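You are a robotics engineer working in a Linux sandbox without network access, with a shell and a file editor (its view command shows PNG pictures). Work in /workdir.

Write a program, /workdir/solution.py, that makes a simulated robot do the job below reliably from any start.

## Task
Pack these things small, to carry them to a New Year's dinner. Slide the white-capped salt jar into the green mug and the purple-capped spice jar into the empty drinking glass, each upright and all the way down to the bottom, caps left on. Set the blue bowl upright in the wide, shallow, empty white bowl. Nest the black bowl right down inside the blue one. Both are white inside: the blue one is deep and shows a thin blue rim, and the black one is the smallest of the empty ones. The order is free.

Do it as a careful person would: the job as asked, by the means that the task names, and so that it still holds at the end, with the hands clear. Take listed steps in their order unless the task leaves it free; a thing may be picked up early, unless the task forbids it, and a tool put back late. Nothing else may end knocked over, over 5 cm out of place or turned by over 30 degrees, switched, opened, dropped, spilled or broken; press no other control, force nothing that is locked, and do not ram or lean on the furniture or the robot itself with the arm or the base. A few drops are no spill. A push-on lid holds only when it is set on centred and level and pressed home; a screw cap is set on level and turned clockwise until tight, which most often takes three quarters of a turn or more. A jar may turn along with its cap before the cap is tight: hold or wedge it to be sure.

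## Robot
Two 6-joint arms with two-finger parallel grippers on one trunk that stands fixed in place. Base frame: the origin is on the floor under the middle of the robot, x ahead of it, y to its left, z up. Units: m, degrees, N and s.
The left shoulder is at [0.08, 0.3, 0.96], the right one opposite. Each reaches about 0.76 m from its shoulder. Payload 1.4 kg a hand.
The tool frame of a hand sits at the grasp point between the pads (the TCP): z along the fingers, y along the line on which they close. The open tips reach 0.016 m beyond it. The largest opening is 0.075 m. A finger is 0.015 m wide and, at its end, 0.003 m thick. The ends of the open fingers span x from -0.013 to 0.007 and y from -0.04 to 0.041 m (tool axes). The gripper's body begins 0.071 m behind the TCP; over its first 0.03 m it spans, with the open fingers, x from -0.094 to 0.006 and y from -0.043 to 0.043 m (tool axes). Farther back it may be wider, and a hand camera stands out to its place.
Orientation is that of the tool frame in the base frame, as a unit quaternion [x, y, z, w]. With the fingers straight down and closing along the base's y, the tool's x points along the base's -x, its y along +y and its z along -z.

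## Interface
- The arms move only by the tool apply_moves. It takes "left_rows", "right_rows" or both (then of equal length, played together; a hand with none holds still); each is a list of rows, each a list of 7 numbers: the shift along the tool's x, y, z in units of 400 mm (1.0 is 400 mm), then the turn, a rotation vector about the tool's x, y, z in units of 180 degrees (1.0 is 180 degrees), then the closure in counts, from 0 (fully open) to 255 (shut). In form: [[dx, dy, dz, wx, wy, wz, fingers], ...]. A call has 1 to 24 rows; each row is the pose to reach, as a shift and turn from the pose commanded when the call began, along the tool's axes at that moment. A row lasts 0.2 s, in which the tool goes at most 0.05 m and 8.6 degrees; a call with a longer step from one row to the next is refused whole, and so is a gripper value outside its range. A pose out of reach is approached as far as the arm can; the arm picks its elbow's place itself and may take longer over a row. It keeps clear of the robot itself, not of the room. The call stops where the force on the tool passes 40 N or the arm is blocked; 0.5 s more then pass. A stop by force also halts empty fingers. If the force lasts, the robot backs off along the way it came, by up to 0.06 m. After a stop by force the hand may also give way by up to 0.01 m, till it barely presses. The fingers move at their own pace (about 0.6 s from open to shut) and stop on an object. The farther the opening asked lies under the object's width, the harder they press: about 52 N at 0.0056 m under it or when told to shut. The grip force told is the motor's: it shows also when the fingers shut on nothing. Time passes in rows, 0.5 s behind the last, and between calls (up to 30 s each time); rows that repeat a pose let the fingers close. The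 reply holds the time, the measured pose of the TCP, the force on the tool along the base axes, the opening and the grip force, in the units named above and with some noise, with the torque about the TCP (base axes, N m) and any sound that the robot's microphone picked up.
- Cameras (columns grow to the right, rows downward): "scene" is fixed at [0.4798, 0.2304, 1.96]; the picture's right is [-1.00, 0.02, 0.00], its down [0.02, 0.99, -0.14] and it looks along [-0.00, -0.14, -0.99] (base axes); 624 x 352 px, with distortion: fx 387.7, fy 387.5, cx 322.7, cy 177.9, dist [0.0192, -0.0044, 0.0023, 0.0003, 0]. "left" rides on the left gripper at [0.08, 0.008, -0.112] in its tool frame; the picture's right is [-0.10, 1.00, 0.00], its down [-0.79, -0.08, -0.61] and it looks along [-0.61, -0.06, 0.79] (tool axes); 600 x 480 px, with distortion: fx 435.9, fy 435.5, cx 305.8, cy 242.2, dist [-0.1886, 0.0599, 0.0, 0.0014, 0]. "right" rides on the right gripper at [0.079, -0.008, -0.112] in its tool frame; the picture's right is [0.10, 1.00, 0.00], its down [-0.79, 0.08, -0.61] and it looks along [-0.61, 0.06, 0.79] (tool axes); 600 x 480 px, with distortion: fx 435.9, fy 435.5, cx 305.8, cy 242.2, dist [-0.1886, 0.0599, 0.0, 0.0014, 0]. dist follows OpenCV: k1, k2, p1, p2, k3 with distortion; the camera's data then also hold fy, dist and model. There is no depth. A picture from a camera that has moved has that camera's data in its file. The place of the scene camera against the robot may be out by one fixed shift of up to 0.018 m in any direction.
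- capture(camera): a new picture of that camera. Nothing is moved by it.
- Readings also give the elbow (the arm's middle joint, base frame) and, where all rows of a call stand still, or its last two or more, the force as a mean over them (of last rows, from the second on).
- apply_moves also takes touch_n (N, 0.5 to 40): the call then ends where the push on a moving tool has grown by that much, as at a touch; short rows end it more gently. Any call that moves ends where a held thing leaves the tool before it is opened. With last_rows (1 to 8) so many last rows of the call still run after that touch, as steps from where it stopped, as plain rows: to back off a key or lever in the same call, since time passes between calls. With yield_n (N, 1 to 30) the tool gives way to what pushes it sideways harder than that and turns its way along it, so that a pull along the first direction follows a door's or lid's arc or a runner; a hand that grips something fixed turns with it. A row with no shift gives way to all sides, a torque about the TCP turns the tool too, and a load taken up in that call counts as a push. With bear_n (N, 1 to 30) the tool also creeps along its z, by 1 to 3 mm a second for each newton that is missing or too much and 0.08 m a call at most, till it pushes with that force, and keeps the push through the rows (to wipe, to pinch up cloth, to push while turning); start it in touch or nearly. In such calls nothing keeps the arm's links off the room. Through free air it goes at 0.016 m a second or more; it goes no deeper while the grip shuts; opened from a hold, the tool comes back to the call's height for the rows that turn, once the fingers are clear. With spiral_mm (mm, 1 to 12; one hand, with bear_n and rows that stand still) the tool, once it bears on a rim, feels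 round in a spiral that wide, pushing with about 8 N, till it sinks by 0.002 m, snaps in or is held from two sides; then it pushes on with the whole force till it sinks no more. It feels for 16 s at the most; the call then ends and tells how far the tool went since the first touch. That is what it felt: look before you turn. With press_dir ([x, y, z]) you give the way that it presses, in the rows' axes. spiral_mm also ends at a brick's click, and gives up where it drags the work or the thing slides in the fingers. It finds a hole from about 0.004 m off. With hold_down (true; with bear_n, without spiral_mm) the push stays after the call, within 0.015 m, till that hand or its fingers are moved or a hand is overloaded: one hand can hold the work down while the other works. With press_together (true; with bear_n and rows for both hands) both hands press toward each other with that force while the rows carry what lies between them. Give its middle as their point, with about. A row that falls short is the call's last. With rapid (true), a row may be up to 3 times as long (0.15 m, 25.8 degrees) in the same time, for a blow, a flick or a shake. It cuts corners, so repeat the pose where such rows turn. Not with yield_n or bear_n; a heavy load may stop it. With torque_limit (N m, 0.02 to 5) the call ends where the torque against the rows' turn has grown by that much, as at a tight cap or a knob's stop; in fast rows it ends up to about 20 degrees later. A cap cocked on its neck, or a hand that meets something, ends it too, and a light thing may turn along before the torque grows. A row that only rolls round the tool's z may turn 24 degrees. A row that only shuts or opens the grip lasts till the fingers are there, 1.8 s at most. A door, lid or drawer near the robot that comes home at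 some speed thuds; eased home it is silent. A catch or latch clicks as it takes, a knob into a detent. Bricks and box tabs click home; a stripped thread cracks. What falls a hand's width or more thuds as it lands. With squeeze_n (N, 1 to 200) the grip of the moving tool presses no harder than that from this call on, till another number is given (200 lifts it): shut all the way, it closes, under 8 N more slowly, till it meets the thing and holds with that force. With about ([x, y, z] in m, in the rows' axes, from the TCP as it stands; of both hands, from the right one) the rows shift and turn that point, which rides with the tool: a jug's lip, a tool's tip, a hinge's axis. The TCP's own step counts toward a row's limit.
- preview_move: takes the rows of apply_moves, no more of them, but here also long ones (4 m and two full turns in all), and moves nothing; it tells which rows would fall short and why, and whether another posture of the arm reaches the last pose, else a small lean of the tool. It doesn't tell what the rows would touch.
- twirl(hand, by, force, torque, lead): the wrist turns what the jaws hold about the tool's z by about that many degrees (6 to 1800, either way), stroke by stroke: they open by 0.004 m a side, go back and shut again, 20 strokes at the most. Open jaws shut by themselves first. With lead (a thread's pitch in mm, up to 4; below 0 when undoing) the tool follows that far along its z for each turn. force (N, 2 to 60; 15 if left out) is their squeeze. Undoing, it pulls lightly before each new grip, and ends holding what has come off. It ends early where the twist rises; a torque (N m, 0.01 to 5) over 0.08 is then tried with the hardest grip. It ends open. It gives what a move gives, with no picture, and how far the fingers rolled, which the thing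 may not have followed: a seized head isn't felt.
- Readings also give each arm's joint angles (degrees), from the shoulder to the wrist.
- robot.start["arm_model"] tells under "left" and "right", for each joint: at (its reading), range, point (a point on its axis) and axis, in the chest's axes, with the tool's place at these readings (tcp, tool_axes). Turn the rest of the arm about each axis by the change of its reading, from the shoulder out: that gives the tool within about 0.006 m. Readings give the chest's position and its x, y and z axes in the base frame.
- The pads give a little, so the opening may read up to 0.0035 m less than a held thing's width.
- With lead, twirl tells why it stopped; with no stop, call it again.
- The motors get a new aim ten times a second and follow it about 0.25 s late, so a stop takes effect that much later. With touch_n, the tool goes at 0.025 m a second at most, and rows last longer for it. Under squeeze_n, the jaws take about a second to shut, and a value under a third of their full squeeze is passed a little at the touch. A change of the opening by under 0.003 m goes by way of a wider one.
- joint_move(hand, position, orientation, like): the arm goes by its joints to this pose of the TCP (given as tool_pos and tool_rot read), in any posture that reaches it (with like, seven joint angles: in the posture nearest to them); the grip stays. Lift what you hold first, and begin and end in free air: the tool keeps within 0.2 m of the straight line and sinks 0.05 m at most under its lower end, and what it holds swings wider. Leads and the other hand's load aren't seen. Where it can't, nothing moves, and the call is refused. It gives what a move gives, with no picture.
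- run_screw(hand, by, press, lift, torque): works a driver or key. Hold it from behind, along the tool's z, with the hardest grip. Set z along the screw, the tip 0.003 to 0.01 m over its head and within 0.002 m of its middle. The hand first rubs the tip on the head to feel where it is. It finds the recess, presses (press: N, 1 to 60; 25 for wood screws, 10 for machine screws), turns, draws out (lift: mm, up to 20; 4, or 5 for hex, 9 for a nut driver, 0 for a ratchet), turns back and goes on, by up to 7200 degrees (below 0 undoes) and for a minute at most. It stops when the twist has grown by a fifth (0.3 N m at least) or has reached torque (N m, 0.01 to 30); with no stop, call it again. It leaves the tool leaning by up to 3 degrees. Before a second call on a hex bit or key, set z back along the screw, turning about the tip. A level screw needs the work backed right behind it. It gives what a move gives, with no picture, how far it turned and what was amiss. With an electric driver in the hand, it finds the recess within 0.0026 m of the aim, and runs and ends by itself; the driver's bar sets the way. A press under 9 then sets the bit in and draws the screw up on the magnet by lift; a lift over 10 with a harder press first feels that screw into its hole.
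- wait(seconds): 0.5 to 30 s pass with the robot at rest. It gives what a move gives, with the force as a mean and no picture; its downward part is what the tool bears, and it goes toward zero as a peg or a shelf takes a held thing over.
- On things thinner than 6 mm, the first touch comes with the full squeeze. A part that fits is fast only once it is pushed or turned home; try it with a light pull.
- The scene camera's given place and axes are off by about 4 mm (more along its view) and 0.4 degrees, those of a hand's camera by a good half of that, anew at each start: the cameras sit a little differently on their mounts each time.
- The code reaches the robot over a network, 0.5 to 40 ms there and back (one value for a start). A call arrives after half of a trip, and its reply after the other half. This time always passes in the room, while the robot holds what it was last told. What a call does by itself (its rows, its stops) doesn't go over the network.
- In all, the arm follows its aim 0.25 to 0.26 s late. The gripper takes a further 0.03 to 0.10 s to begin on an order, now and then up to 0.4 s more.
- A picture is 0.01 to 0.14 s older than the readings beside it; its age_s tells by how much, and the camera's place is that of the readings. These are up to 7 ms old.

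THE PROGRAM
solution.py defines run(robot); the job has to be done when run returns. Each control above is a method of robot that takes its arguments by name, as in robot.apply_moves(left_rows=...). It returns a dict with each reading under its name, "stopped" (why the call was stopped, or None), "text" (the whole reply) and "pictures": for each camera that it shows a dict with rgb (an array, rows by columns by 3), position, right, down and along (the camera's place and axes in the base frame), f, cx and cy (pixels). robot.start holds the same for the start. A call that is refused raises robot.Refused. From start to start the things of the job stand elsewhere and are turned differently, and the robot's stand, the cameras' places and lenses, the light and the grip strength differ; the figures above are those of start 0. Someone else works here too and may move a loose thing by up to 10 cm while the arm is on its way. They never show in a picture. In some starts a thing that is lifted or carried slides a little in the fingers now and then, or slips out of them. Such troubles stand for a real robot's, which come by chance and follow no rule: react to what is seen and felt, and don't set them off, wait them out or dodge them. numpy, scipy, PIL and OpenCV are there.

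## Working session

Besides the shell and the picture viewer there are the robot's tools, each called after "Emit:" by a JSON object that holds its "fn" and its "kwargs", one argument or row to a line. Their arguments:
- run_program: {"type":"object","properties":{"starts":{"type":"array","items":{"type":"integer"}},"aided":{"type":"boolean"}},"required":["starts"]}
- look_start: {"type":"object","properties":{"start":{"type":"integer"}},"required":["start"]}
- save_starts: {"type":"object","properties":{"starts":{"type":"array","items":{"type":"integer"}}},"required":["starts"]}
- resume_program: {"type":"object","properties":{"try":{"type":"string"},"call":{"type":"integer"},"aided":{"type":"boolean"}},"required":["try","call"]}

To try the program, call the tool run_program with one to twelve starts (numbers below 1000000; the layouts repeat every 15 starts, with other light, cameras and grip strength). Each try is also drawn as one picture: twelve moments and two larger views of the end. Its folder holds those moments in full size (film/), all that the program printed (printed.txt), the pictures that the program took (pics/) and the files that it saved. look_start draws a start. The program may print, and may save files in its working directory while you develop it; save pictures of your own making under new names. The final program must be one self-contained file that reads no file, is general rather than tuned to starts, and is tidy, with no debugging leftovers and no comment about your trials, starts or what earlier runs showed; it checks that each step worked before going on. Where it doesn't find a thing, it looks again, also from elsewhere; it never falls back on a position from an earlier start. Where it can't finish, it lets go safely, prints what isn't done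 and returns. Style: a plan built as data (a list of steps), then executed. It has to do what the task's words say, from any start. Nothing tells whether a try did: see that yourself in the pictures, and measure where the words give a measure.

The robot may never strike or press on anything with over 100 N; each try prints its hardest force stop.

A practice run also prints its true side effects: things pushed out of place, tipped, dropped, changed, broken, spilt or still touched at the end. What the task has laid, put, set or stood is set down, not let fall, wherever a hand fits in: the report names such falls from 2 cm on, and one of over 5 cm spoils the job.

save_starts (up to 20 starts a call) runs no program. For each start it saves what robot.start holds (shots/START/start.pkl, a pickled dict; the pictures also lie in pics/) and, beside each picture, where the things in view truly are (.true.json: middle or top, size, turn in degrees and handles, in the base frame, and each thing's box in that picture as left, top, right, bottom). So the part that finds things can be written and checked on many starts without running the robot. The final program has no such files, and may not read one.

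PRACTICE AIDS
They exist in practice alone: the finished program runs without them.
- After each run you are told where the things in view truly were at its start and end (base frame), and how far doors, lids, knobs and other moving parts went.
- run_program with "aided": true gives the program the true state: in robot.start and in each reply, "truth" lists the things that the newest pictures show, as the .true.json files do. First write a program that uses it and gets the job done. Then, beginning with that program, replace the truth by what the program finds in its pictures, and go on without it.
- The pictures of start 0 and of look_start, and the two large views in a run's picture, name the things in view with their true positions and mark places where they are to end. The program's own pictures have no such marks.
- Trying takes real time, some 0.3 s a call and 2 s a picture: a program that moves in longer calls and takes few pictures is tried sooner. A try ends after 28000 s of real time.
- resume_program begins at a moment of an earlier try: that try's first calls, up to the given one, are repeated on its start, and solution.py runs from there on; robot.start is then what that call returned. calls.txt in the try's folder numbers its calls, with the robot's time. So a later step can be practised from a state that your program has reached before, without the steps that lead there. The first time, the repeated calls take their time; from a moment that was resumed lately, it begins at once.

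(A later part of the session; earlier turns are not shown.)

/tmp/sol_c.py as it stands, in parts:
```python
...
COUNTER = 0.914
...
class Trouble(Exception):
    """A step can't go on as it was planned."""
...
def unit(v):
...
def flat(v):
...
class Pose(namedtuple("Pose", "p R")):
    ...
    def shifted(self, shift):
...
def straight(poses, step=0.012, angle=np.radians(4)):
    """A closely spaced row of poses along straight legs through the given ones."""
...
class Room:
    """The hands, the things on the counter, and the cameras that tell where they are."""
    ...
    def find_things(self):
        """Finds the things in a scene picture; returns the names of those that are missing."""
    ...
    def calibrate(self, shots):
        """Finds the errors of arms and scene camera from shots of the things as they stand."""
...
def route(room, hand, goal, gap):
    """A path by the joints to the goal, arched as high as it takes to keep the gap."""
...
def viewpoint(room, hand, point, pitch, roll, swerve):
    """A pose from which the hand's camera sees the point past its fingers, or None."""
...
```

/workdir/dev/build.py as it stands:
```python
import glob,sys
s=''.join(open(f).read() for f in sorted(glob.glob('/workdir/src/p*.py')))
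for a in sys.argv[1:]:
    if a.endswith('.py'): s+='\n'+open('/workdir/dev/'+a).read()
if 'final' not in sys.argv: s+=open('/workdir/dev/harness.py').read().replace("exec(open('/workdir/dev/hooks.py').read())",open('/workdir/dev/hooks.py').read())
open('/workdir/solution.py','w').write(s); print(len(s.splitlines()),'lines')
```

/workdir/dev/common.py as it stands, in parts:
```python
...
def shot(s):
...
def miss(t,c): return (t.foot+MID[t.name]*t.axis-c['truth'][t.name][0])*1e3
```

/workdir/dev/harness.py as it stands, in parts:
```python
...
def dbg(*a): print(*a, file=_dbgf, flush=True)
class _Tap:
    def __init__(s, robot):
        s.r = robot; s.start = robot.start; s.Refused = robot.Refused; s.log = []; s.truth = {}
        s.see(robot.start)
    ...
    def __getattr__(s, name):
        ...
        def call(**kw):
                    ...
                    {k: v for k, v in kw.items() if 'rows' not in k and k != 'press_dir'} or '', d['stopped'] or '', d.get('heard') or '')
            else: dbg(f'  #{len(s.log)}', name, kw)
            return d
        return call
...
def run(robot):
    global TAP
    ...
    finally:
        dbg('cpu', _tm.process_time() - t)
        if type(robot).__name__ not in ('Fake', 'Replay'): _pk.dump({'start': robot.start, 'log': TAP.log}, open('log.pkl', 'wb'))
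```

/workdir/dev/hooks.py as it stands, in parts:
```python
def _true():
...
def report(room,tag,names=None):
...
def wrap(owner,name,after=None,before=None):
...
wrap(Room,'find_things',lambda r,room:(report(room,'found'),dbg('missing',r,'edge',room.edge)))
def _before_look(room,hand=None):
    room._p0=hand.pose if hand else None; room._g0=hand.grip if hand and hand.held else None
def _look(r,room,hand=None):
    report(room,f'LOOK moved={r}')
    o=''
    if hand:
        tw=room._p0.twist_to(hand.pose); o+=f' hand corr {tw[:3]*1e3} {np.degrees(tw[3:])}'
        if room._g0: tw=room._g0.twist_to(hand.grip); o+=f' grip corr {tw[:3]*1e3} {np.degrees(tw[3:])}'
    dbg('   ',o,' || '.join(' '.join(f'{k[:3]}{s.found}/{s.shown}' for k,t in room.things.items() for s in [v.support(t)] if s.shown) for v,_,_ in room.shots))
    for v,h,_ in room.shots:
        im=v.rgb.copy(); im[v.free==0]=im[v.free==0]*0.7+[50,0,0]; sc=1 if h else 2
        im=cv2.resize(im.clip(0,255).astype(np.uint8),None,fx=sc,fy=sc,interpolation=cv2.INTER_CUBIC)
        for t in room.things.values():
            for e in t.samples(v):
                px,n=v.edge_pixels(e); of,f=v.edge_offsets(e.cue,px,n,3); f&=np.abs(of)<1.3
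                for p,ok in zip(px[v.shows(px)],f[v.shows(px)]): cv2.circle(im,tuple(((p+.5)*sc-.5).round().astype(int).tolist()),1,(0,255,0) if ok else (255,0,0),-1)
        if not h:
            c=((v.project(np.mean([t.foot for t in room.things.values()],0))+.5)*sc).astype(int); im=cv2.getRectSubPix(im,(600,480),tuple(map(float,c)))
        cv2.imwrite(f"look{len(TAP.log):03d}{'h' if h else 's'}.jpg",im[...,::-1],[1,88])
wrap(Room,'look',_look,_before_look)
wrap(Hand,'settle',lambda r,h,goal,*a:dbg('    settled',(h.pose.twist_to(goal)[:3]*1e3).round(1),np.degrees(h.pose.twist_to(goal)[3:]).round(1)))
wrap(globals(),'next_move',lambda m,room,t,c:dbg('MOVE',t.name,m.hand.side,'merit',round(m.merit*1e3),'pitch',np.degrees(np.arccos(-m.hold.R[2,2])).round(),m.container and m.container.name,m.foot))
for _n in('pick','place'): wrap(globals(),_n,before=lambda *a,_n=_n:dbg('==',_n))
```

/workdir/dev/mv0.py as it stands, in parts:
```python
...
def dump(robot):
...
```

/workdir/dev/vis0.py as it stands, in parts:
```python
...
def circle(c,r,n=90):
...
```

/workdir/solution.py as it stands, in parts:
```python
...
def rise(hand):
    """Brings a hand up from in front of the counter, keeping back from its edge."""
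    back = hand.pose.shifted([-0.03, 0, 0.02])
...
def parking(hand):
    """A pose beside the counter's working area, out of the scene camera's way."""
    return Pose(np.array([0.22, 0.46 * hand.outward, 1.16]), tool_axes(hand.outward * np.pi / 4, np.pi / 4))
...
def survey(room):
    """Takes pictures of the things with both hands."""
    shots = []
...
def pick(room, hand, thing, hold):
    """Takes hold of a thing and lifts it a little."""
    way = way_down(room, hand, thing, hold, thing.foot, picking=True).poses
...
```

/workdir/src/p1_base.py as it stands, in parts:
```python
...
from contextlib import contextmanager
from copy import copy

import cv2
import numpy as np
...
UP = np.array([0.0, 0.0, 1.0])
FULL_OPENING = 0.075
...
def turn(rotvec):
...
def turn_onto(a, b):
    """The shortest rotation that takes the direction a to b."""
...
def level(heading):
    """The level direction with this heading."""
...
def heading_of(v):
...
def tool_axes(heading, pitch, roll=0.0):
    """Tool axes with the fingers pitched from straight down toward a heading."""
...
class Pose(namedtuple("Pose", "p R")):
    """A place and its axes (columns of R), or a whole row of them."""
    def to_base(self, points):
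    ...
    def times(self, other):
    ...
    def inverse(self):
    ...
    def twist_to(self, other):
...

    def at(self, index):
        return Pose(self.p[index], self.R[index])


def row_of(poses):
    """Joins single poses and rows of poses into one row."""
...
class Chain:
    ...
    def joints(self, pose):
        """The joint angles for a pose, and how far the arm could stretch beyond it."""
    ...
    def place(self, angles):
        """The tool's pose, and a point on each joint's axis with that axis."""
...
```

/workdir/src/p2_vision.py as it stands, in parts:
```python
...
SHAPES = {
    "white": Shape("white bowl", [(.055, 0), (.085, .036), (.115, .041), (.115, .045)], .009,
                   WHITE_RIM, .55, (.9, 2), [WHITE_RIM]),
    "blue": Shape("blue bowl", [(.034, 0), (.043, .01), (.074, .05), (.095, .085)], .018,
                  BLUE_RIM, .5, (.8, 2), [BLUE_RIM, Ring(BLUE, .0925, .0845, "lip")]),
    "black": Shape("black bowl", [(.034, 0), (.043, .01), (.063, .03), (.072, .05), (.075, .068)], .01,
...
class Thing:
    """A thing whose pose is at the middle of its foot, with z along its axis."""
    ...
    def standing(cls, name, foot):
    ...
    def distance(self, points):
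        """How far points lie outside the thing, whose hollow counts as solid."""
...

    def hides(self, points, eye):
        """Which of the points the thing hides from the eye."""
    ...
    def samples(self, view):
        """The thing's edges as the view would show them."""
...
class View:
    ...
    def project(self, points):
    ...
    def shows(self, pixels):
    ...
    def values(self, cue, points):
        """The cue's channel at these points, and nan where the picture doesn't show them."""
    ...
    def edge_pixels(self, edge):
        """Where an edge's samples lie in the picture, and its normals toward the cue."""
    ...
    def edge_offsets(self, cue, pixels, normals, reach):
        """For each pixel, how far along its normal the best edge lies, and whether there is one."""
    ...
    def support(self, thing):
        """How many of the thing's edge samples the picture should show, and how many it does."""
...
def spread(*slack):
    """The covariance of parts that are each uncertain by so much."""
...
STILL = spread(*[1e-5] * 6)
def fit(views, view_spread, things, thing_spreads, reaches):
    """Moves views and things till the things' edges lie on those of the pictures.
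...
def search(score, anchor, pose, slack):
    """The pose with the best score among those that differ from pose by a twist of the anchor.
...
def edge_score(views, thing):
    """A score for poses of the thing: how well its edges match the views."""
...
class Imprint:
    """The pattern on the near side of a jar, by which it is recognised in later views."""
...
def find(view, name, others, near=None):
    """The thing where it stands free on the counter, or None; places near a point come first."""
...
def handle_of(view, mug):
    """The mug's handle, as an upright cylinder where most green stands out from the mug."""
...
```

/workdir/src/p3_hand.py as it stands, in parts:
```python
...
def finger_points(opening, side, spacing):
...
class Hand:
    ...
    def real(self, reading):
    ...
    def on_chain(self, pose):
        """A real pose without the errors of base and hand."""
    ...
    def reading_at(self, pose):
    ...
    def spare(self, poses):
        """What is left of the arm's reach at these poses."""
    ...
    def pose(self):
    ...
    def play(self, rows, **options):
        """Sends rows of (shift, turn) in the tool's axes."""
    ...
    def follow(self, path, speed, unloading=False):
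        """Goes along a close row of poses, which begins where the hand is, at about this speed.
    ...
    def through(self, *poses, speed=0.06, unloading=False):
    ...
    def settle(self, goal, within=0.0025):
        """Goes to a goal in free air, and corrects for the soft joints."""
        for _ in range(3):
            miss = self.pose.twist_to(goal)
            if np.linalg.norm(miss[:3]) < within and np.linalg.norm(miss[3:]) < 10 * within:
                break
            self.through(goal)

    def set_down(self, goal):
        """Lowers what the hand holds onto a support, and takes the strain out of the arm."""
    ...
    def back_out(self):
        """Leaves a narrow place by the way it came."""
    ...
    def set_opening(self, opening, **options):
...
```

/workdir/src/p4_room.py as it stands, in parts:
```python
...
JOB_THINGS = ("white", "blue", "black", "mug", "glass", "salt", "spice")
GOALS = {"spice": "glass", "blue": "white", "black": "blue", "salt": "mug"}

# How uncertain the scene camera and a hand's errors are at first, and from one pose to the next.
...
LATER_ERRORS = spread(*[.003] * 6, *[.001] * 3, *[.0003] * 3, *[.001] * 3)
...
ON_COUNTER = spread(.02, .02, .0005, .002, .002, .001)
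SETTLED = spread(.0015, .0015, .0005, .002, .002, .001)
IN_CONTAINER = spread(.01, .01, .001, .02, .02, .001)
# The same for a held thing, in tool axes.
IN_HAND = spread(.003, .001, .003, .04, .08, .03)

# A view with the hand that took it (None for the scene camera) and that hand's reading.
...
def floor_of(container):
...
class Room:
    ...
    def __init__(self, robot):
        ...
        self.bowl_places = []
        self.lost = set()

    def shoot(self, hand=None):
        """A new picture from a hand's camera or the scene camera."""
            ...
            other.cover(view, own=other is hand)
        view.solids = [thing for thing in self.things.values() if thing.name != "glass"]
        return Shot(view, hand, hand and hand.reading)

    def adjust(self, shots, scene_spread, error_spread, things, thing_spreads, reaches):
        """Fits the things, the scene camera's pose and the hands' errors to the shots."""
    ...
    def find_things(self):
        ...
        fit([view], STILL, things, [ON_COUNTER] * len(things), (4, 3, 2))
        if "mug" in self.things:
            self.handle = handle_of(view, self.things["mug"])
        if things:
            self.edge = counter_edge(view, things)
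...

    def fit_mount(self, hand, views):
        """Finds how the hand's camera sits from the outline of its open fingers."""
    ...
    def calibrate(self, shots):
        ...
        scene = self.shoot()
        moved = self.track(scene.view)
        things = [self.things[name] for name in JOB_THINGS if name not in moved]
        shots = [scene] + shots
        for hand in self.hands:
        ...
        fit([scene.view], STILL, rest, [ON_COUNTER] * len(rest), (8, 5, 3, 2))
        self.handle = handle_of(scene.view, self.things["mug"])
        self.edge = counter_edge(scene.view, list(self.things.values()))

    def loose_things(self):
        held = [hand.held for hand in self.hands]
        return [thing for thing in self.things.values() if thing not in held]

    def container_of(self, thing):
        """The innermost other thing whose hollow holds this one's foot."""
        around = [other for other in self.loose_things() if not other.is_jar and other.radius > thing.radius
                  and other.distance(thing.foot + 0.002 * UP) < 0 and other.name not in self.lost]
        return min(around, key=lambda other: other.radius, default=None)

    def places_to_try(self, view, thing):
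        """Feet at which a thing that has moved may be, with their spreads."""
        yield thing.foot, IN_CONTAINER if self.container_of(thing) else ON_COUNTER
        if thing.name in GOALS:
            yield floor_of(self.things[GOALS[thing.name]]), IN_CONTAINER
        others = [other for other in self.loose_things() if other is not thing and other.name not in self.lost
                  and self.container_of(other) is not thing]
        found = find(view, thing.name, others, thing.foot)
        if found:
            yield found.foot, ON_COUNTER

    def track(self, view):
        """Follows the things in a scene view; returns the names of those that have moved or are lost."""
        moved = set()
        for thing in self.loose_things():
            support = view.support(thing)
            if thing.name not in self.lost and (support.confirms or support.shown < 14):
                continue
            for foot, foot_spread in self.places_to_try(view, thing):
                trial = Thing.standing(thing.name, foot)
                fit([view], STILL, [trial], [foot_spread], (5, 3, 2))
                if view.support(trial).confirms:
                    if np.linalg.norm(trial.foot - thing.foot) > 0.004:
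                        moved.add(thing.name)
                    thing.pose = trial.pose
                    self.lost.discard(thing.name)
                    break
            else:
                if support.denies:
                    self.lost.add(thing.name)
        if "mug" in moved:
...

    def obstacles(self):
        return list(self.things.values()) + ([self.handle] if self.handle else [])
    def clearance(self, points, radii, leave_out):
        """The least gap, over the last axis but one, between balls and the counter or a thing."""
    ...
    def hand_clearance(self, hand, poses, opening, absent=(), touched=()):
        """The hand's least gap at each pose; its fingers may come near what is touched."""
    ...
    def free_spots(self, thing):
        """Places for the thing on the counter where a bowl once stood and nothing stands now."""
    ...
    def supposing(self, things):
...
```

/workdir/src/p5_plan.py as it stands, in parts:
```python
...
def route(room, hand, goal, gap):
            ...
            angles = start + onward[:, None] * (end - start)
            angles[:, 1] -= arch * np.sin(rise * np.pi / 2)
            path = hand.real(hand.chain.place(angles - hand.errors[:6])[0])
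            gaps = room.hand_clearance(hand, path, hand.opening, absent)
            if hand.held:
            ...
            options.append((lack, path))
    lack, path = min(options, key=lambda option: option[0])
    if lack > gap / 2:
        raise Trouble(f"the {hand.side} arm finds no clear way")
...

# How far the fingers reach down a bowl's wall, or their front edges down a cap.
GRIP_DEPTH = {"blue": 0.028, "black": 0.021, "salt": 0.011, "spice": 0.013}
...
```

```bash
cd /workdir && python3 - <<'EOF'
p='src/p1_base.py'; s=open(p).read()
s=s.replace("from copy import copy\n","from copy import copy\nfrom functools import partial\n")
s=s.replace('''    def at(self, index):
        return Pose(self.p[index], self.R[index])
''','''    def near(self, other, within):
        """Whether the other pose is within this distance, and turned by less than ten times as much."""
        twist = self.twist_to(other)
        return np.linalg.norm(twist[:3]) < within and np.linalg.norm(twist[3:]) < 10 * within

    def at(self, index):
        return Pose(self.p[index], self.R[index])
''')
s=s.rstrip('\n')+'\n'
open(p,'w').write(s)

p='src/p3_hand.py'; s=open(p).read()
s=s.replace('''            miss = self.pose.twist_to(goal)
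            if np.linalg.norm(miss[:3]) < within and np.linalg.norm(miss[3:]) < 10 * within:
                break
            self.through(goal)
''','''            if not self.pose.near(goal, within):
                self.through(goal)
''')
open(p,'w').write(s)

p='src/p4_room.py'; s=open(p).read()
s=s.replace('''GOALS = {"spice": "glass", "blue": "white", "black": "blue", "salt": "mug"}
''','')
s=s.replace('''# The same for a held thing, in tool axes.
IN_HAND = spread(.003, .001, .003, .04, .08, .03)
''','''# How far a held thing may have slid and turned, in tool axes.
JAR_SLACK = np.array([.002, .001, .002, .03, .05, .03])
BOWL_SLACK = np.array([.003, .003, .003, .08, .08, .08])
''')
s=s.replace('''        self.lost = set()
''','''        # The views of the latest look, and the things that were not where the pictures were searched.
        self.views = []
        self.unseen = set()
''')
s=s.replace('''        view.solids = [thing for thing in self.things.values() if thing.name != "glass"]
''','''        view.solids = [thing for thing in self.things.values() if thing.name != "glass"]
''')
s=s.replace('''        moved = self.track(scene.view)
        things = [self.things[name] for name in JOB_THINGS if name not in moved]
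''','''        moved = self.track(scene.view)
        things = [thing for name, thing in self.things.items() if name in JOB_THINGS and name not in moved]
''')
s=s.replace('''        self.handle = handle_of(scene.view, self.things["mug"])
        self.edge''','''        self.find_handle(scene.view)
        self.edge''')
s=s.replace('''        if "mug" in self.things:
            self.handle = handle_of(view, self.things["mug"])
        if things:''','''        self.find_handle(view)
        if things:''')
s=s.replace('''    def fit_mount(self''','''    def find_handle(self, view):
        if "mug" in self.things:
            self.handle = handle_of(view, self.things["mug"])

    def fit_mount(self''')
i=s.index("    def loose_things(self):"); j=s.index("    def obstacles(self):")
s=s[:i]+'''    def loose_things(self):
        held = [hand.held for hand in self.hands]
        return [thing for thing in self.things.values() if thing not in held]

    def seen_things(self):
        return [thing for thing in self.loose_things() if thing.name not in self.unseen]

    def container_of(self, thing):
        """The innermost other thing whose hollow holds this one's foot."""
        return min((other for other in self.seen_things() if other.holds(thing)),
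                   key=lambda other: other.radius, default=None)

    def places_to_try(self, view, thing):
        """Feet at which a thing that has moved may be, with their spreads."""
        yield thing.foot, IN_CONTAINER if self.container_of(thing) else ON_COUNTER
        others = [other for other in self.seen_things() if other is not thing and not thing.holds(other)]
        found = find(view, thing.name, others, thing.foot)
        if found:
            yield found.foot, ON_COUNTER
        for other in others:
            if not other.is_jar and other.radius > thing.radius:
                yield floor_of(other), IN_CONTAINER

    def follow_thing(self, view, thing):
        """Puts a thing where the view shows it clearly better than at its last place."""
        share = view.support(thing).share
        for foot, foot_spread in self.places_to_try(view, thing):
            if thing.name in self.unseen or np.linalg.norm(foot - thing.foot) < 0.15:
                trial = Thing.standing(thing.name, foot)
                fit([view], STILL, [trial], [foot_spread], (5, 3, 2))
                if view.support(trial).share > max(0.5, share + 0.2):
                    thing.pose = trial.pose
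                    return

    def track(self, view):
        """Follows the things in a scene view; returns the names of those that have moved."""
        moved = set()
        for thing in self.loose_things():
            if not view.support(thing).confirms:
                before = thing.foot
                self.follow_thing(view, thing)
                if np.linalg.norm(thing.foot - before) > 0.01:
                    moved.add(thing.name)
            if view.support(thing).confirms:
                self.unseen.discard(thing.name)
        if "mug" in moved:
            self.find_handle(view)
        return moved

    def find_grip(self, hand):
        """Finds from the latest views how the held thing lies in the hand."""
        thing, tool = hand.held, hand.pose
        if thing.is_jar:
            score, slack, enough = partial(hand.imprint.likeness, self.views[-1]), JAR_SLACK, 0.75
        else:
            score, slack, enough = edge_score(self.views, thing), BOWL_SLACK, 0.4
        for widen in (1, 2.5):
            found = search(score, tool, thing.pose, widen * slack)
            before, after = score(row_of([thing.pose, found]), 0.001)
            if after > before + 0.03 * widen:
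                spin = found.R if thing.is_jar else turn_onto(thing.axis, found.R[:, 2]) @ thing.pose.R
                thing.pose = Pose(found.p, spin)
            if after > enough:
                break
        hand.grip = tool.inverse().times(thing.pose)

    def look(self, hand=None):
        """Brings the things up to date from the scene camera, and with a hand's camera that hand too.

        Returns the names of the things that have moved.
        """
        shots = [self.shoot()] + ([self.shoot(hand)] if hand else [])
        self.views = [shot.view for shot in shots]
        if hand and hand.held:
            self.find_grip(hand)
        moved = self.track(self.views[0])
        things = self.seen_things()
        spreads = [IN_CONTAINER / 25 if self.container_of(thing) else SETTLED for thing in things]
        self.adjust(shots, STILL, LATER_ERRORS, things, spreads, (10, 6, 4, 3) if hand else (3, 2))
        if hand and hand.held:
            hand.held.pose = hand.pose.times(hand.grip)
        for thing in self.loose_things():
            supports = [view.support(thing) for view in self.views]
            if any(support.confirms for support in supports):
                self.unseen.discard(thing.name)
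            elif any(support.denies for support in supports):
                self.unseen.add(thing.name)
        return moved

'''+s[j:]
open(p,'w').write(s)

p='src/p2_vision.py'; s=open(p).read()
s=s.replace('''    def hides(self, points, eye):''','''    def holds(self, other):
        """Whether the other thing's foot lies in this one's hollow."""
        return not self.is_jar and self.radius > other.radius and self.distance(other.foot + 0.002 * UP) < 0

    def hides(self, points, eye):''')
open(p,'w').write(s)

p='src/p5_plan.py'; s=open(p).read()
s=s.replace('''            angles[:, 1] -= arch * np.sin(rise * np.pi / 2)
            path = hand.real(hand.chain.place(angles - hand.errors[:6])[0])
''','''            farthest_back = min(np.radians(-25), start[1], end[1])
            angles[:, 1] = np.maximum(angles[:, 1] - arch * np.sin(rise * np.pi / 2), farthest_back)
            path = hand.real(hand.chain.place(angles - hand.errors[:6])[0])
            if np.abs(hand.chain.joints(hand.on_chain(path))[0] - angles).max() > 0.01:
                continue
''')
s=s.replace('''    lack, path = min(options, key=lambda option: option[0])
''','''    lack, path = min(options, key=lambda option: option[0], default=(gap, None))
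''')
i=s.index("# How far the fingers reach down a bowl's wall")
s=s[:i]+'''# How far the fingers reach down a cap or a bowl's wall, the range of openings that a good grip
# has, and an opening that frees the thing.
Grasp = namedtuple("Grasp", "depth widths release")
GRASPS = {
    "blue": Grasp(.029, (.0025, .02), .04),
    "black": Grasp(.018, (.0015, .008), .013),
    "salt": Grasp(.011, (.046, .058), .06),
    "spice": Grasp(.012, (.032, .044), .046),
}
# Pairs of leans in degrees, at the top and at the bottom of a way down. They lengthen the reach.
JAR_LEANS = [(0, 0), (4, 0), (8, 0), (12, 0), (12, 2), (14, 4)]
BOWL_LEANS = [(0, 0), (10, 0), (20, 0), (30, 0)]
# The merit of a way is the least of its spare reach and its clearance.
ENOUGH = 0.008
PLENTY = 0.025

# A way is a row of tool poses from above down to where a thing rests.
Way = namedtuple("Way", "merit poses")
# A move takes a thing by a hold, which is the tool's pose in the thing's axes, to a foot point.
Move = namedtuple("Move", "merit hand hold foot container")


def wall_slope(bowl):
    """The angle from upright of the part of a bowl's wall that is gripped."""
    radii, heights = np.array(bowl.shape.outline).T
    depth = GRASPS[bowl.name].depth
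    return np.arctan2(bowl.radius - np.interp(bowl.height - depth, heights, radii), depth)


def holds(thing):
    """All holds on a thing: a jar by its cap at any pitch, a bowl by its rim at a few slants."""
    depth = GRASPS[thing.name].depth
    if thing.is_jar:
        R = tool_axes(0.0, np.radians(np.arange(36, 92, 3)))
        return Pose((thing.height - depth) * UP - R @ [0.007, 0, 0.008], R)
    slope = wall_slope(thing)
    slants = np.radians([0, 22, 45] * 2)
    R = tool_axes(0.0, slope, np.radians([90] * 3 + [-90] * 3)) @ turn(-slants[:, None] * [0, 1, 0])
    half_depths = (depth - 0.006 * np.sin(slants))[:, None] / 2
    mid_finger = np.radians(22.5)
    pads = [0.001, 0, 0.016] - half_depths / np.cos(slants - mid_finger)[:, None] * [
        np.sin(mid_finger), 0, np.cos(mid_finger)]
    on_wall = [0.002 - thing.radius, 0, thing.height] + half_depths * tool_axes(0.0, slope)[:, 2]
    return Pose(on_wall - (R @ pads[..., None])[..., 0], R)


def hang(thing, hold, container):
    """How far above a container's floor a jar still is when the fingers meet the rim."""
    if not (container and thing.is_jar):
        return 0.0
    points = hold.to_base(finger_points(2 * thing.radius, 1, 0.002))
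    over_rim = np.hypot(points[..., 0], points[..., 1]) > container.radius - 0.006
    below = container.height - container.shape.floor - points[..., 2]
    return np.max(below * over_rim)


def way_down(room, hand, hold, thing, container=None, picking=False, staying=False):
    """The best way for a hand to come down, with this hold, to a thing at rest.

    When staying, it is the way that turns the hand least.
    """
    depth = container.height - container.shape.floor if container else 0.0
    low = 0.0 if picking else hang(thing, hold, container)
    rises = np.linspace(max(depth + 0.025, 0.05 if thing.is_jar else 0.065), low, 4)
    leans = np.radians(JAR_LEANS if thing.is_jar else BOWL_LEANS)
    lean = np.linspace(leans[:, 0], leans[:, 1], len(rises), axis=-1)
    bearing = hand.bearing(thing.foot)
    tipping = turn(-lean.reshape(-1, 1) * level(bearing + np.pi / 2)).reshape(*lean.shape, 3, 3)
    pivots = np.maximum(depth - rises, 0)[:, None] / 2 * UP
    feet = thing.foot + rises[:, None] * UP + pivots - (tipping @ pivots[..., None])[..., 0]
    swerves = np.radians(np.arange(-180, 180, 7.5))
    resting = turn_onto(UP, thing.axis)
    if staying:
        present = hand.pose.R @ hold.R.T
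        ahead = resting.T @ turn_onto(present[:, 2], thing.axis) @ present
    else:
        ahead = turn((bearing - heading_of(hold.R[:, 2])) * UP)
    spun = (resting @ turn(swerves[:, None] * UP) @ ahead)[:, None, None]
    poses = Pose(feet, tipping @ spun).times(hold)
    poses = Pose(poses.p.reshape(-1, len(rises), 3), poses.R.reshape(-1, len(rises), 3, 3))
    cost = ((0.04 if staying else 0.001) * np.abs(swerves)[:, None] + leans @ [0.012, 0.04]).ravel() + 0.03 * low
    merit = np.minimum(hand.spare(poses).min(1), PLENTY)
    usable = merit > 0
    if usable.any():
        opening = FULL_OPENING if picking else GRASPS[thing.name].release
        own = [thing.name]
        gaps = room.hand_clearance(hand, poses.at(usable), opening, [] if picking else own,
                                   own + ([container.name, "handle", "white"] if container else []))
        merit[usable] = np.minimum(merit[usable], gaps.min(1))
    best = np.argmax(np.where(merit < ENOUGH, 4 * merit - 0.03, merit) - cost)
    return Way(merit[best] if merit[best] < ENOUGH else max(merit[best] - cost[best], ENOUGH), poses.at(best))


def merits(room, thing, container=None, picking=False):
    """The merit of the best way down to a thing at rest, for each hand and each hold."""
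    every = holds(thing)
    return np.array([[way_down(room, hand, every.at(index), thing, container, picking).merit
                      for index in range(len(every.p))] for hand in room.hands])


def best_move(room, placed, container, picks, places):
    merit = np.minimum(picks, places)
    hand, index = np.unravel_index(np.argmax(merit + 0.05 * (picks + places)), merit.shape)
    return Move(merit[hand, index], room.hands[hand], holds(placed).at(index), placed.foot, container)


def next_move(room, thing, container):
    """The move that brings a thing into its container, or else to a spot from which one does."""
    packed = Thing.standing(thing.name, floor_of(container))
    picks = merits(room, thing, room.container_of(thing), picking=True)
    places = merits(room, packed, container)
    move = best_move(room, packed, container, picks, places)
    if move.merit >= ENOUGH + 0.002 or min(picks.max(), places.max()) < ENOUGH:
        return move
    for spot in room.free_spots(thing):
        moved = Thing.standing(thing.name, spot)
        first = best_move(room, moved, None, picks, merits(room, moved))
        if first.merit > move.merit:
            with room.supposing([moved]):
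                second = np.minimum(merits(room, moved, picking=True), places).max()
            relay = first._replace(merit=min(first.merit, second))
            move = max(move, relay, key=lambda option: option.merit + 0.003 * bool(option.container))
    return move
'''
open(p,'w').write(s)
EOF
python3 dev/t_plan.py 0 1 2 3 4 5 6 7 8 9 10 11 12 13 14
```

```text
0  | spice l 22 p51 h-0 | blue r 25 | black l 25 | salt r 22 p60 h0 via[ 0.45 -0.21] | salt l 22 p78 h14 11s
1  | spice l 22 p72 h-0 | blue l 25 | black l 25 | salt l 13 p75 h14 1s
2  | spice l 25 p69 h-0 | blue r 25 | black l 23 | salt r 21 p72 h13 1s
3  | spice l 22 p54 h-0 | blue r 25 | black l 25 | salt r 14 p57 h0 via[ 0.45 -0.33] | salt r 14 p81 h15 8s
4  | spice l 14 p60 h-0 | blue r 25 | black l 25 | salt r 18 p72 h13 1s
5  | spice l 21 p72 h-0 | blue l 25 | black l 25 | salt r 8 p63 h0 via[ 0.45 -0.18] | salt l 8 p81 h15 24s
6  | spice l 19 p60 h-0 | blue l 25 | black l 25 | salt r 14 p75 h14 1s
7  | spice l 24 p60 h-0 | blue l 25 | black l 25 | salt r 19 p72 h13 1s
8  | spice l 23 p72 h-0 | blue r 25 | black l 25 | salt r 8 p57 h0 via[ 0.45 -0.24] | salt r 8 p84 h15 17s
9  | spice l 23 p72 h-0 | blue r 25 | black l 23 | salt r 14 p75 h14 1s
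10  | spice l 24 p69 h-0 | blue r 25 | black l 23 | salt r 14 p54 h0 via[ 0.45 -0.43] | salt r 14 p81 h15 10s
11  | spice l 23 p72 h-0 | blue l 25 | black l 25 | salt l 13 p75 h14 1s
12  | spice l 21 p63 h-0 | blue r 25 | black l 23 | salt r 12 p54 h0 via[ 0.45 -0.36] | salt r 12 p84 h15 11s
13  | spice l 24 p69 h-0 | blue r 25 | black l 25 | salt r 19 p72 h13 1s
14  | spice l 2 p78 h-0 | blue r 25 | black l 23 | salt r -0 p81 h15 1s
```

```bash
cd /workdir && cat > src/p6_job.py <<'EOF'


# ------------------------------------------------------------------ skills

CARRYING_SPEED = 0.12
FREE_SPEED = 0.2


def by_joints(hand, goal):
    start, end = (hand.chain.joints(pose)[0] for pose in (hand.reading, hand.reading_at(goal)))
    hand.follow(hand.real(hand.chain.place(np.linspace(start, end, 30))[0]), FREE_SPEED)


def rise(hand):
    """Brings a hand up from in front of the counter, keeping back from its edge."""
    back = hand.pose.shifted([-0.03, 0, 0.02])
    hand.through(back, back.shifted(0.115 * UP), speed=FREE_SPEED)
    place = np.array([0.33, hand.pose.p[1], 1.16])
    by_joints(hand, Pose(place, tool_axes(hand.bearing(place), np.radians(32))))


def parking(hand):
    """A pose beside the counter's working area, out of the scene camera's way."""
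    return Pose(np.array([0.22, 0.46 * hand.outward, 1.16]), tool_axes(hand.outward * np.pi / 4, np.pi / 4))


def travel(room, hand, goal, gap=0.035):
    hand.follow(route(room, hand, goal, gap), CARRYING_SPEED if hand.held else FREE_SPEED)


def park(room, hand):
    if not hand.pose.near(parking(hand), 0.04):
        travel(room, hand, parking(hand))


def go_to_view(room, hand, point, pitch, roll=0, swerve=0):
    """Brings a hand to where its camera sees the point, with angles in degrees; tells whether it could."""
    pose = viewpoint(room, hand, point, *np.radians([pitch, hand.outward * roll, hand.outward * swerve]))
    if pose:
        travel(room, hand, pose)
        hand.play(np.zeros((2, 6)))
    return bool(pose)


# What each hand looks at to find its errors: the nearest of some things, with pitch, roll and swerve.
SURVEY = [(("blue", "black"), 25, 0, 0), (("white",), 30, 80, 0), (("salt", "spice"), 50, 0, 20),
          (("mug",), 55, 0, -20), (("white",), 30, -80, 0), (("white",), 40, 0, 0)]


def survey(room):
    """Takes pictures of the things with both hands."""
    shots = []
    for hand in room.hands:
        for names, *angles in SURVEY:
            things = [room.things[name] for name in names if name in room.things] or room.things.values()
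            thing = min(things, key=lambda thing: np.linalg.norm(thing.foot - hand.chain.base))
            if go_to_view(room, hand, (thing.foot + thing.top) / 2, *angles):
                shots.append(room.shoot(hand))
        park(room, hand)
    return shots


def get_ready(room):
    """Finds the things, and the errors of arms and cameras."""
    for hand in room.hands:
        rise(hand)
        by_joints(hand, parking(hand))
    for _ in range(3):
        if not room.find_things():
            break
    if len(room.things) < 3:
        raise Trouble("too few of the things are in view")
    room.calibrate(survey(room))


def watch(room, hand, thing):
    """Looks, and gives up the plan if anything has moved or the thing isn't seen."""
    for name in room.look(hand):
        raise Trouble(f"the {SHAPES[name].label} has moved")
    if thing and thing.name in room.unseen:
        raise Trouble(f"the {thing.shape.label} isn't seen at its place")


def line_up(room, hand, watched, plan):
    """Brings the hand to the top of a way down that is planned anew after each look; returns the way."""
    path = route(room, hand, plan().poses.at(0), 0.025)
    far = np.flatnonzero(np.linalg.norm(path.p - path.p[-1], axis=1) > 0.1)
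    if len(far) > 5:
        hand.follow(path.at(slice(far[-1] + 1)), CARRYING_SPEED if hand.held else FREE_SPEED)
        watch(room, hand, watched)
    for looks in range(4):
        way = plan(staying=looks > 0)
        if way.merit < ENOUGH / 4:
            raise Trouble(f"the {hand.side} hand has no room")
        if looks and hand.pose.near(way.poses.at(0), 0.005):
            break
        if not hand.pose.near(way.poses.at(0), 0.02):
            travel(room, hand, way.poses.at(0), 0.025)
        hand.settle(way.poses.at(0), 0.004)
        watch(room, hand, watched)
    return way.poses


def descend(hand, poses):
    """Goes down through poses in short steps, and gives up where the hand is held back."""
    steps = straight([hand.pose, *poses], 0.022, np.radians(8))
    for index in range(1, len(steps.p)):
        hand.way_out.insert(0, steps.at(index - 1))
        hand.through(steps.at(index), speed=0.04)
        if hand.pose.p[2] > steps.p[index, 2] + 0.011:
            raise Trouble(f"the {hand.side} hand is held back on its way down")


def pick(room, hand, thing, hold):
    """Takes hold of a thing and lifts it a little."""
    hand.set_opening(FULL_OPENING)
    way = line_up(room, hand, thing, partial(way_down, room, hand, hold, thing, room.container_of(thing), True))
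    planned = thing.foot
    descend(hand, [way.at(2)])
    watch(room, hand, thing)
    grasp = way.at(3).shifted(thing.foot - planned)
    descend(hand, [grasp])
    hand.settle(grasp, 0.003)
    watch(room, hand, thing)
    grip = room.views[-1].pose.times(hand.mount.inverse()).inverse().times(thing.pose)
    if thing.is_jar:
        hand.imprint = Imprint(room.views[-1], thing)
        grip = grip.shifted(grip.to_base(thing.height * UP[None])[0] * [0, -1, 0])
    hand.empty_sag = hand.sag
    hand.set_opening(0.0, squeeze_n=50)
    low, high = GRASPS[thing.name].widths
    if not low < hand.opening < high:
        raise Trouble(f"the fingers haven't taken the {thing.shape.label} well")
    hand.held, hand.grip = thing, grip
    hand.way_out = [way.at(2), way.at(1), way.at(0)]
    hand.back_out()
    room.look(hand)


def let_go(hand):
    """Opens the fingers just enough, and draws them off the thing."""
    thing, hand.held = hand.held, None
    hand.set_opening(GRASPS[thing.name].release)
    if not thing.is_jar:
        outward, slope = unit(flat(hand.pose.p - thing.foot)), wall_slope(thing)
        up_the_wall = np.cos(slope) * UP + np.sin(slope) * outward
        hand.way_out = [hand.pose.shifted(0.045 * up_the_wall - 0.002 * outward)]
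    hand.back_out()
    hand.set_opening(FULL_OPENING)


def place(room, hand, spot, container):
    """Sets the held thing down in a container, or else on a spot."""
    thing = hand.held

    def at_rest():
        return Thing.standing(thing.name, floor_of(container) if container else spot)

    def plan(staying=False):
        return way_down(room, hand, hand.grip.inverse(), at_rest(), container, staying=staying)

    way = line_up(room, hand, container, plan)
    descend(hand, [way.at(1), way.at(2), way.at(3).shifted(0.012 * UP)])
    hand.set_down(way.at(3))
    thing.pose = at_rest().pose
    hand.held.pose = Pose(flat(hand.pose.times(hand.grip).p) + thing.foot[2] * UP, np.eye(3))
    rest = thing.pose
    let_go(hand)
    thing.pose = rest


def examine(room, hand, thing):
    """Measures from the side how a thing lies in its container."""
    if go_to_view(room, hand, thing.top, 50 if thing.is_jar else 40):
        room.look(hand)
        if not thing.is_jar:
            slack = np.array([.008, .008, .005, .1, .1, .001])
            thing.pose = search(edge_score(room.views, thing), Pose(thing.top, np.eye(3)), thing.pose, slack)
    park(room, hand)
    room.look()


def step_back(room, hand):
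    """Brings a hand out of harm's way after a trouble, and looks at the things anew."""
    if hand.held and hand.opening < GRASPS[hand.held.name].widths[0]:
        room.unseen.add(hand.held.name)
        hand.held.pose = Pose(flat(hand.held.foot) + COUNTER * UP, np.eye(3))
        hand.held = None
    if not hand.held:
        hand.set_opening(FULL_OPENING)
    hand.back_out()
    if not hand.held:
        park(room, hand)
    room.look(hand if hand.held else None)


# ----------------------------------------------------------------- the job

# A step puts a thing into a container; it may have to wait for another step.
Step = namedtuple("Step", "thing container after")
BLUE_IN_WHITE = Step("blue", "white", None)
PLAN = [
    Step("spice", "glass", None),
    BLUE_IN_WHITE,
    Step("black", "blue", BLUE_IN_WHITE),
    Step("salt", "mug", None),
]
PASSES = 2
ATTEMPTS = 5


def is_done(room, step):
    seen = {thing.name: thing for thing in room.seen_things()}
    thing, container = seen.get(step.thing), seen.get(step.container)
    return bool(thing and container and room.container_of(thing) is container
                and thing.tilt < np.radians(8) and thing.foot[2] < floor_of(container)[2] + 0.008)


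def carry_out(room, step):
    """Works at a step till it is done, or no way is left."""
    move = None
    for _ in range(ATTEMPTS):
        if is_done(room, step) or {step.thing, step.container} & room.unseen:
            break
        thing, container = room.things[step.thing], room.things[step.container]
        if not (move and move.hand.held):
            move = next_move(room, thing, container)
            if move.merit < ENOUGH:
                break
        try:
            if not move.hand.held:
                pick(room, move.hand, thing, move.hold)
            place(room, move.hand, move.foot, move.container)
            examine(room, move.hand, thing)
        except Trouble as trouble:
            print(f"{thing.shape.label}: {trouble}"[:160])
            step_back(room, move.hand)


def run(robot):
    room = Room(robot)
    try:
        get_ready(room)
        for step in PLAN * PASSES:
            if not step.after or is_done(room, step.after):
                carry_out(room, step)
    except Trouble as trouble:
        print(f"Giving up: {trouble}")
    for step in PLAN:
        if not is_done(room, step):
            print(f"Not done: the {SHAPES[step.thing].label} isn't in the {SHAPES[step.container].label}.")
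EOF
python3 - <<'EOF'
p='/workdir/src/p6_job.py'; s=open(p).read()
s=s.replace('''    thing.pose = at_rest().pose
    hand.held.pose = Pose(flat(hand.pose.times(hand.grip).p) + thing.foot[2] * UP, np.eye(3))
    rest = thing.pose
    let_go(hand)
    thing.pose = rest
''','''    thing.pose = Pose(flat(thing.foot) + at_rest().foot[2] * UP, np.eye(3))
    let_go(hand)
''')
open(p,'w').write(s)
p='/workdir/dev/hooks.py'; s=open(p).read()
i=s.index("def _before_look")
s=s[:i]+'''def _before_look(room,hand=None):
    room._p0=hand.pose if hand else None; room._g0=hand.grip if hand and hand.held else None
def _sup(room): return ' || '.join(' '.join(f'{k[:3]}{s.found}/{s.shown}' for k,t in room.things.items() for s in [v.support(t)] if s.shown>9) for v in room.views)
def _draw(room,tag=''):
    for h,v in enumerate(room.views):
        im=v.rgb.copy(); im[v.free==0]=im[v.free==0]*0.7+[50,0,0]; sc=1 if h else 2
        im=cv2.resize(im.clip(0,255).astype(np.uint8),None,fx=sc,fy=sc,interpolation=cv2.INTER_CUBIC)
        for t in room.things.values():
            for e in t.samples(v):
                px,n=v.edge_pixels(e); of,f=v.edge_offsets(e.cue,px,n,3); f&=np.abs(of)<1.3
                for p,ok in zip(px[v.shows(px)],f[v.shows(px)]): cv2.circle(im,tuple(((p+.5)*sc-.5).round().astype(int).tolist()),1,(0,255,0) if ok else (255,0,0),-1)
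        if not h:
            c=((v.project(np.mean([t.foot for t in room.things.values()],0))+.5)*sc).astype(int); im=cv2.getRectSubPix(im,(600,480),tuple(map(float,c)))
        cv2.imwrite(f"look{len(TAP.log):03d}{'h' if h else 's'}{tag}.jpg",im[...,::-1],[1,80])
_CUR=[]
def _look(r,room,hand=None):
    o=''
    if hand:
        tw=room._p0.twist_to(hand.pose); o+=f' hand {(tw[:3]*1e3).round(1)}'
        if room._g0: tw=room._g0.twist_to(hand.grip); o+=f' grip {(tw[:3]*1e3).round(1)} {np.degrees(tw[3:]).round(1)} {getattr(room,"_sc","")}'
    report(room,f'LOOK {r or ""} {"UNSEEN "+str(room.unseen) if room.unseen else ""}{o}',_CUR+list(r)); dbg('      ',_sup(room)); _draw(room)
    TAP.states.append(dict(call=len(TAP.log),side=hand and hand.side,scene=tuple(room.scene_pose),edge=room.edge,things={k:tuple(t.pose) for k,t in room.things.items()},truth=_true(),unseen=set(room.unseen),handle=room.handle and tuple(room.handle.pose),
        hands={h.side:dict(errors=h.errors.copy(),mount=tuple(h.mount),reading=tuple(h.reading),opening=h.opening,held=h.held and h.held.name,grip=h.grip and tuple(h.grip)) for h in room.hands}))
wrap(Room,'look',_look,_before_look)
def _grip(r,room,hand):
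    sc=partial(hand.imprint.likeness,room.views[-1]) if hand.held.is_jar else edge_score(room.views,hand.held); room._sc=f'score {sc(row_of([hand.held.pose]),0.001)[0]:.2f}'
wrap(Room,'find_grip',_grip)
def _miss(h,goal): tw=h.pose.twist_to(goal); return f'{(tw[:3]*1e3).round(1)} {np.degrees(tw[3:]).round(1)} sag {np.degrees(h.sag).round(1)}'
wrap(Hand,'settle',lambda r,h,goal,*a:dbg('    settled',_miss(h,goal)))
wrap(Hand,'through',lambda r,h,*p,**k:dbg('       miss',_miss(h,p[-1])))
wrap(Hand,'set_down',lambda r,h,goal:dbg('    SET DOWN',_miss(h,goal),'foot',(h.held.foot*1e3).round(1),'tilt',np.degrees(h.held.tilt).round(1),'true',_true().get(h.held.name)))
wrap(globals(),'next_move',lambda m,room,t,c:(_CUR.__setitem__(slice(None),[t.name,c.name]),dbg('MOVE',t.name,m.hand.side,'merit',round(m.merit*1e3),'pitch',np.degrees(np.arccos(-m.hold.R[2,2])).round(),m.container and m.container.name,m.foot)))
for _n in('pick','place','let_go','examine','step_back'): wrap(globals(),_n,before=lambda *a,_n=_n:dbg('==',_n,*( [repr(_sys.exc_info()[1])[:200]] if _n=='step_back' else [])))
wrap(globals(),'examine',lambda r,room,h,t:(report(room,'EXAMINED',_CUR),dbg('   foot',(t.foot*1e3).round(1),'tilt',np.degrees(t.tilt).round(1),'in',getattr(room.container_of(t),'name',None))))
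'''
s=s.replace('''    for h in room.hands: dbg(h.side,'joints\'''','''    for h in room.hands: dbg(h.side,'joints\'''')
open(p,'w').write(s)
p='/workdir/dev/harness.py'; s=open(p).read()
s=s.replace("s.log = []; s.truth = {}","s.log = []; s.truth = {}; s.states = []")
s=s.replace("""_pk.dump({'start': robot.start, 'log': TAP.log}, open('log.pkl', 'wb'))""","""_pk.dump({'start': robot.start, 'log': TAP.log}, open('log.pkl', 'wb')); _pk.dump(TAP.states, open('cases.pkl', 'wb'))""")
s=s.replace("            else: dbg(f'  #{len(s.log)}', name, kw)\n","            elif name != 'capture': dbg(f'  #{len(s.log)}', name, kw)\n")
open(p,'w').write(s)
EOF
python3 dev/build.py && python3 dev/t_det.py | cut -c1-150 | head -8 && (cd /tmp && timeout 500 python3 /workdir/dev/fake2.py 2; tail -5 /tmp/debug.txt | cut -c1-200)
```

```text
1702 lines
0 shift [ 3.85 -2.68 -0.  ] max 0.8 handle -1.0 edge 0.399 [(110, 110), (117, 72), (61, 47), (45, 37), (48, 40), (27, 27), (29, 29), (26, 26)] 
1 shift [11.3   4.28  0.  ] max 1.8 handle 1.0 edge 0.397 [(90, 88), (87, 64), (74, 51), (46, 42), (48, 30), (28, 28), (28, 28), (26, 21)] 
2 shift [-5.3   6.73  0.  ] max 5.7 handle -4.0 edge 0.397 [(84, 82), (65, 60), (56, 54), (46, 30), (48, 40), (30, 30), (26, 19), (28, 28)] 
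3 shift [9.24 7.1  0.  ] max 6.1 handle 4.0 edge 0.396 [(85, 82), (70, 56), (57, 49), (46, 29), (48, 34), (29, 29), (26, 26), (28, 28)] 
4 shift [6.98 0.6  0.01] max 6.1 handle -3.0 edge 0.396 [(131, 91), (130, 102), (108, 81), (43, 33), (48, 43), (28, 28), (38, 35), (26, 20)] 
5 shift [12.95  0.07  0.  ] max 3.7 handle -2.0 edge 0.397 [(110, 110), (116, 98), (74, 51), (45, 44), (48, 32), (27, 27), (28, 28), (26, 21)] 
6 shift [4.28 1.76 0.  ] max 3.1 handle -1.0 edge 0.397 [(83, 81), (100, 71), (65, 53), (46, 37), (48, 39), (27, 27), (28, 28), (26, 20)] 
7 shift [ 1.11 -0.33  0.01] max 6.7 handle 2.0 edge 0.346 [(99, 99), (104, 82), (53, 41), (46, 36), (48, 31), (27, 27), (28, 28), (27, 27)] 
spice jar: the blue bowl has moved
spice jar: the spice jar isn't seen at its place
spice jar: the spice jar isn't seen at its place
spice jar: the spice jar isn't seen at its place
spice jar: the spice jar isn't seen at its place
blue bowl: the fingers haven't taken the blue bowl well
blue bowl: the fingers haven't taken the blue bowl well
blue bowl: the fingers haven't taken the blue bowl well
blue bowl: the fingers haven't taken the blue bowl well
blue bowl: the fingers haven't taken the blue bowl well
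spice jar: the spice jar isn't seen at its place
spice jar: the spice jar isn't seen at its place
spice jar: the spice jar isn't seen at its place
spice jar: the spice jar isn't seen at its place
spice jar: the spice jar isn't seen at its place
blue bowl: the fingers haven't taken the blue bowl well
blue bowl: the fingers haven't taken the blue bowl well
blue bowl: the fingers haven't taken the blue bowl well
blue bowl: the fingers haven't taken the blue bowl well
blue bowl: the fingers haven't taken the blue bowl well
Not done: the spice jar isn't in the drinking glass.
Not done: the blue bowl isn't in the white bowl.
Not done: the black bowl isn't in the blue bowl.
Not done: the salt jar isn't in the green mug.
  #366 r n11 t0 d[-109.97 -137.95 -166.68] p[ 232.97 -459.97 1139.25] F[-0.2, 0.1, -0.6] w75.0 g0.1   
LOOK   white[ 4.1 -7.8  0.2] blue[13.  -7.8 -2.6]
       whi85/85 blu69/73 bla65/69 mug31/46 gla38/48 sal30/30 spi19/26 pep27/27
MOVE salt right merit 2 pitch 78.0 mug [ 0.74 -0.15  0.92]
cpu 58.278306154
```

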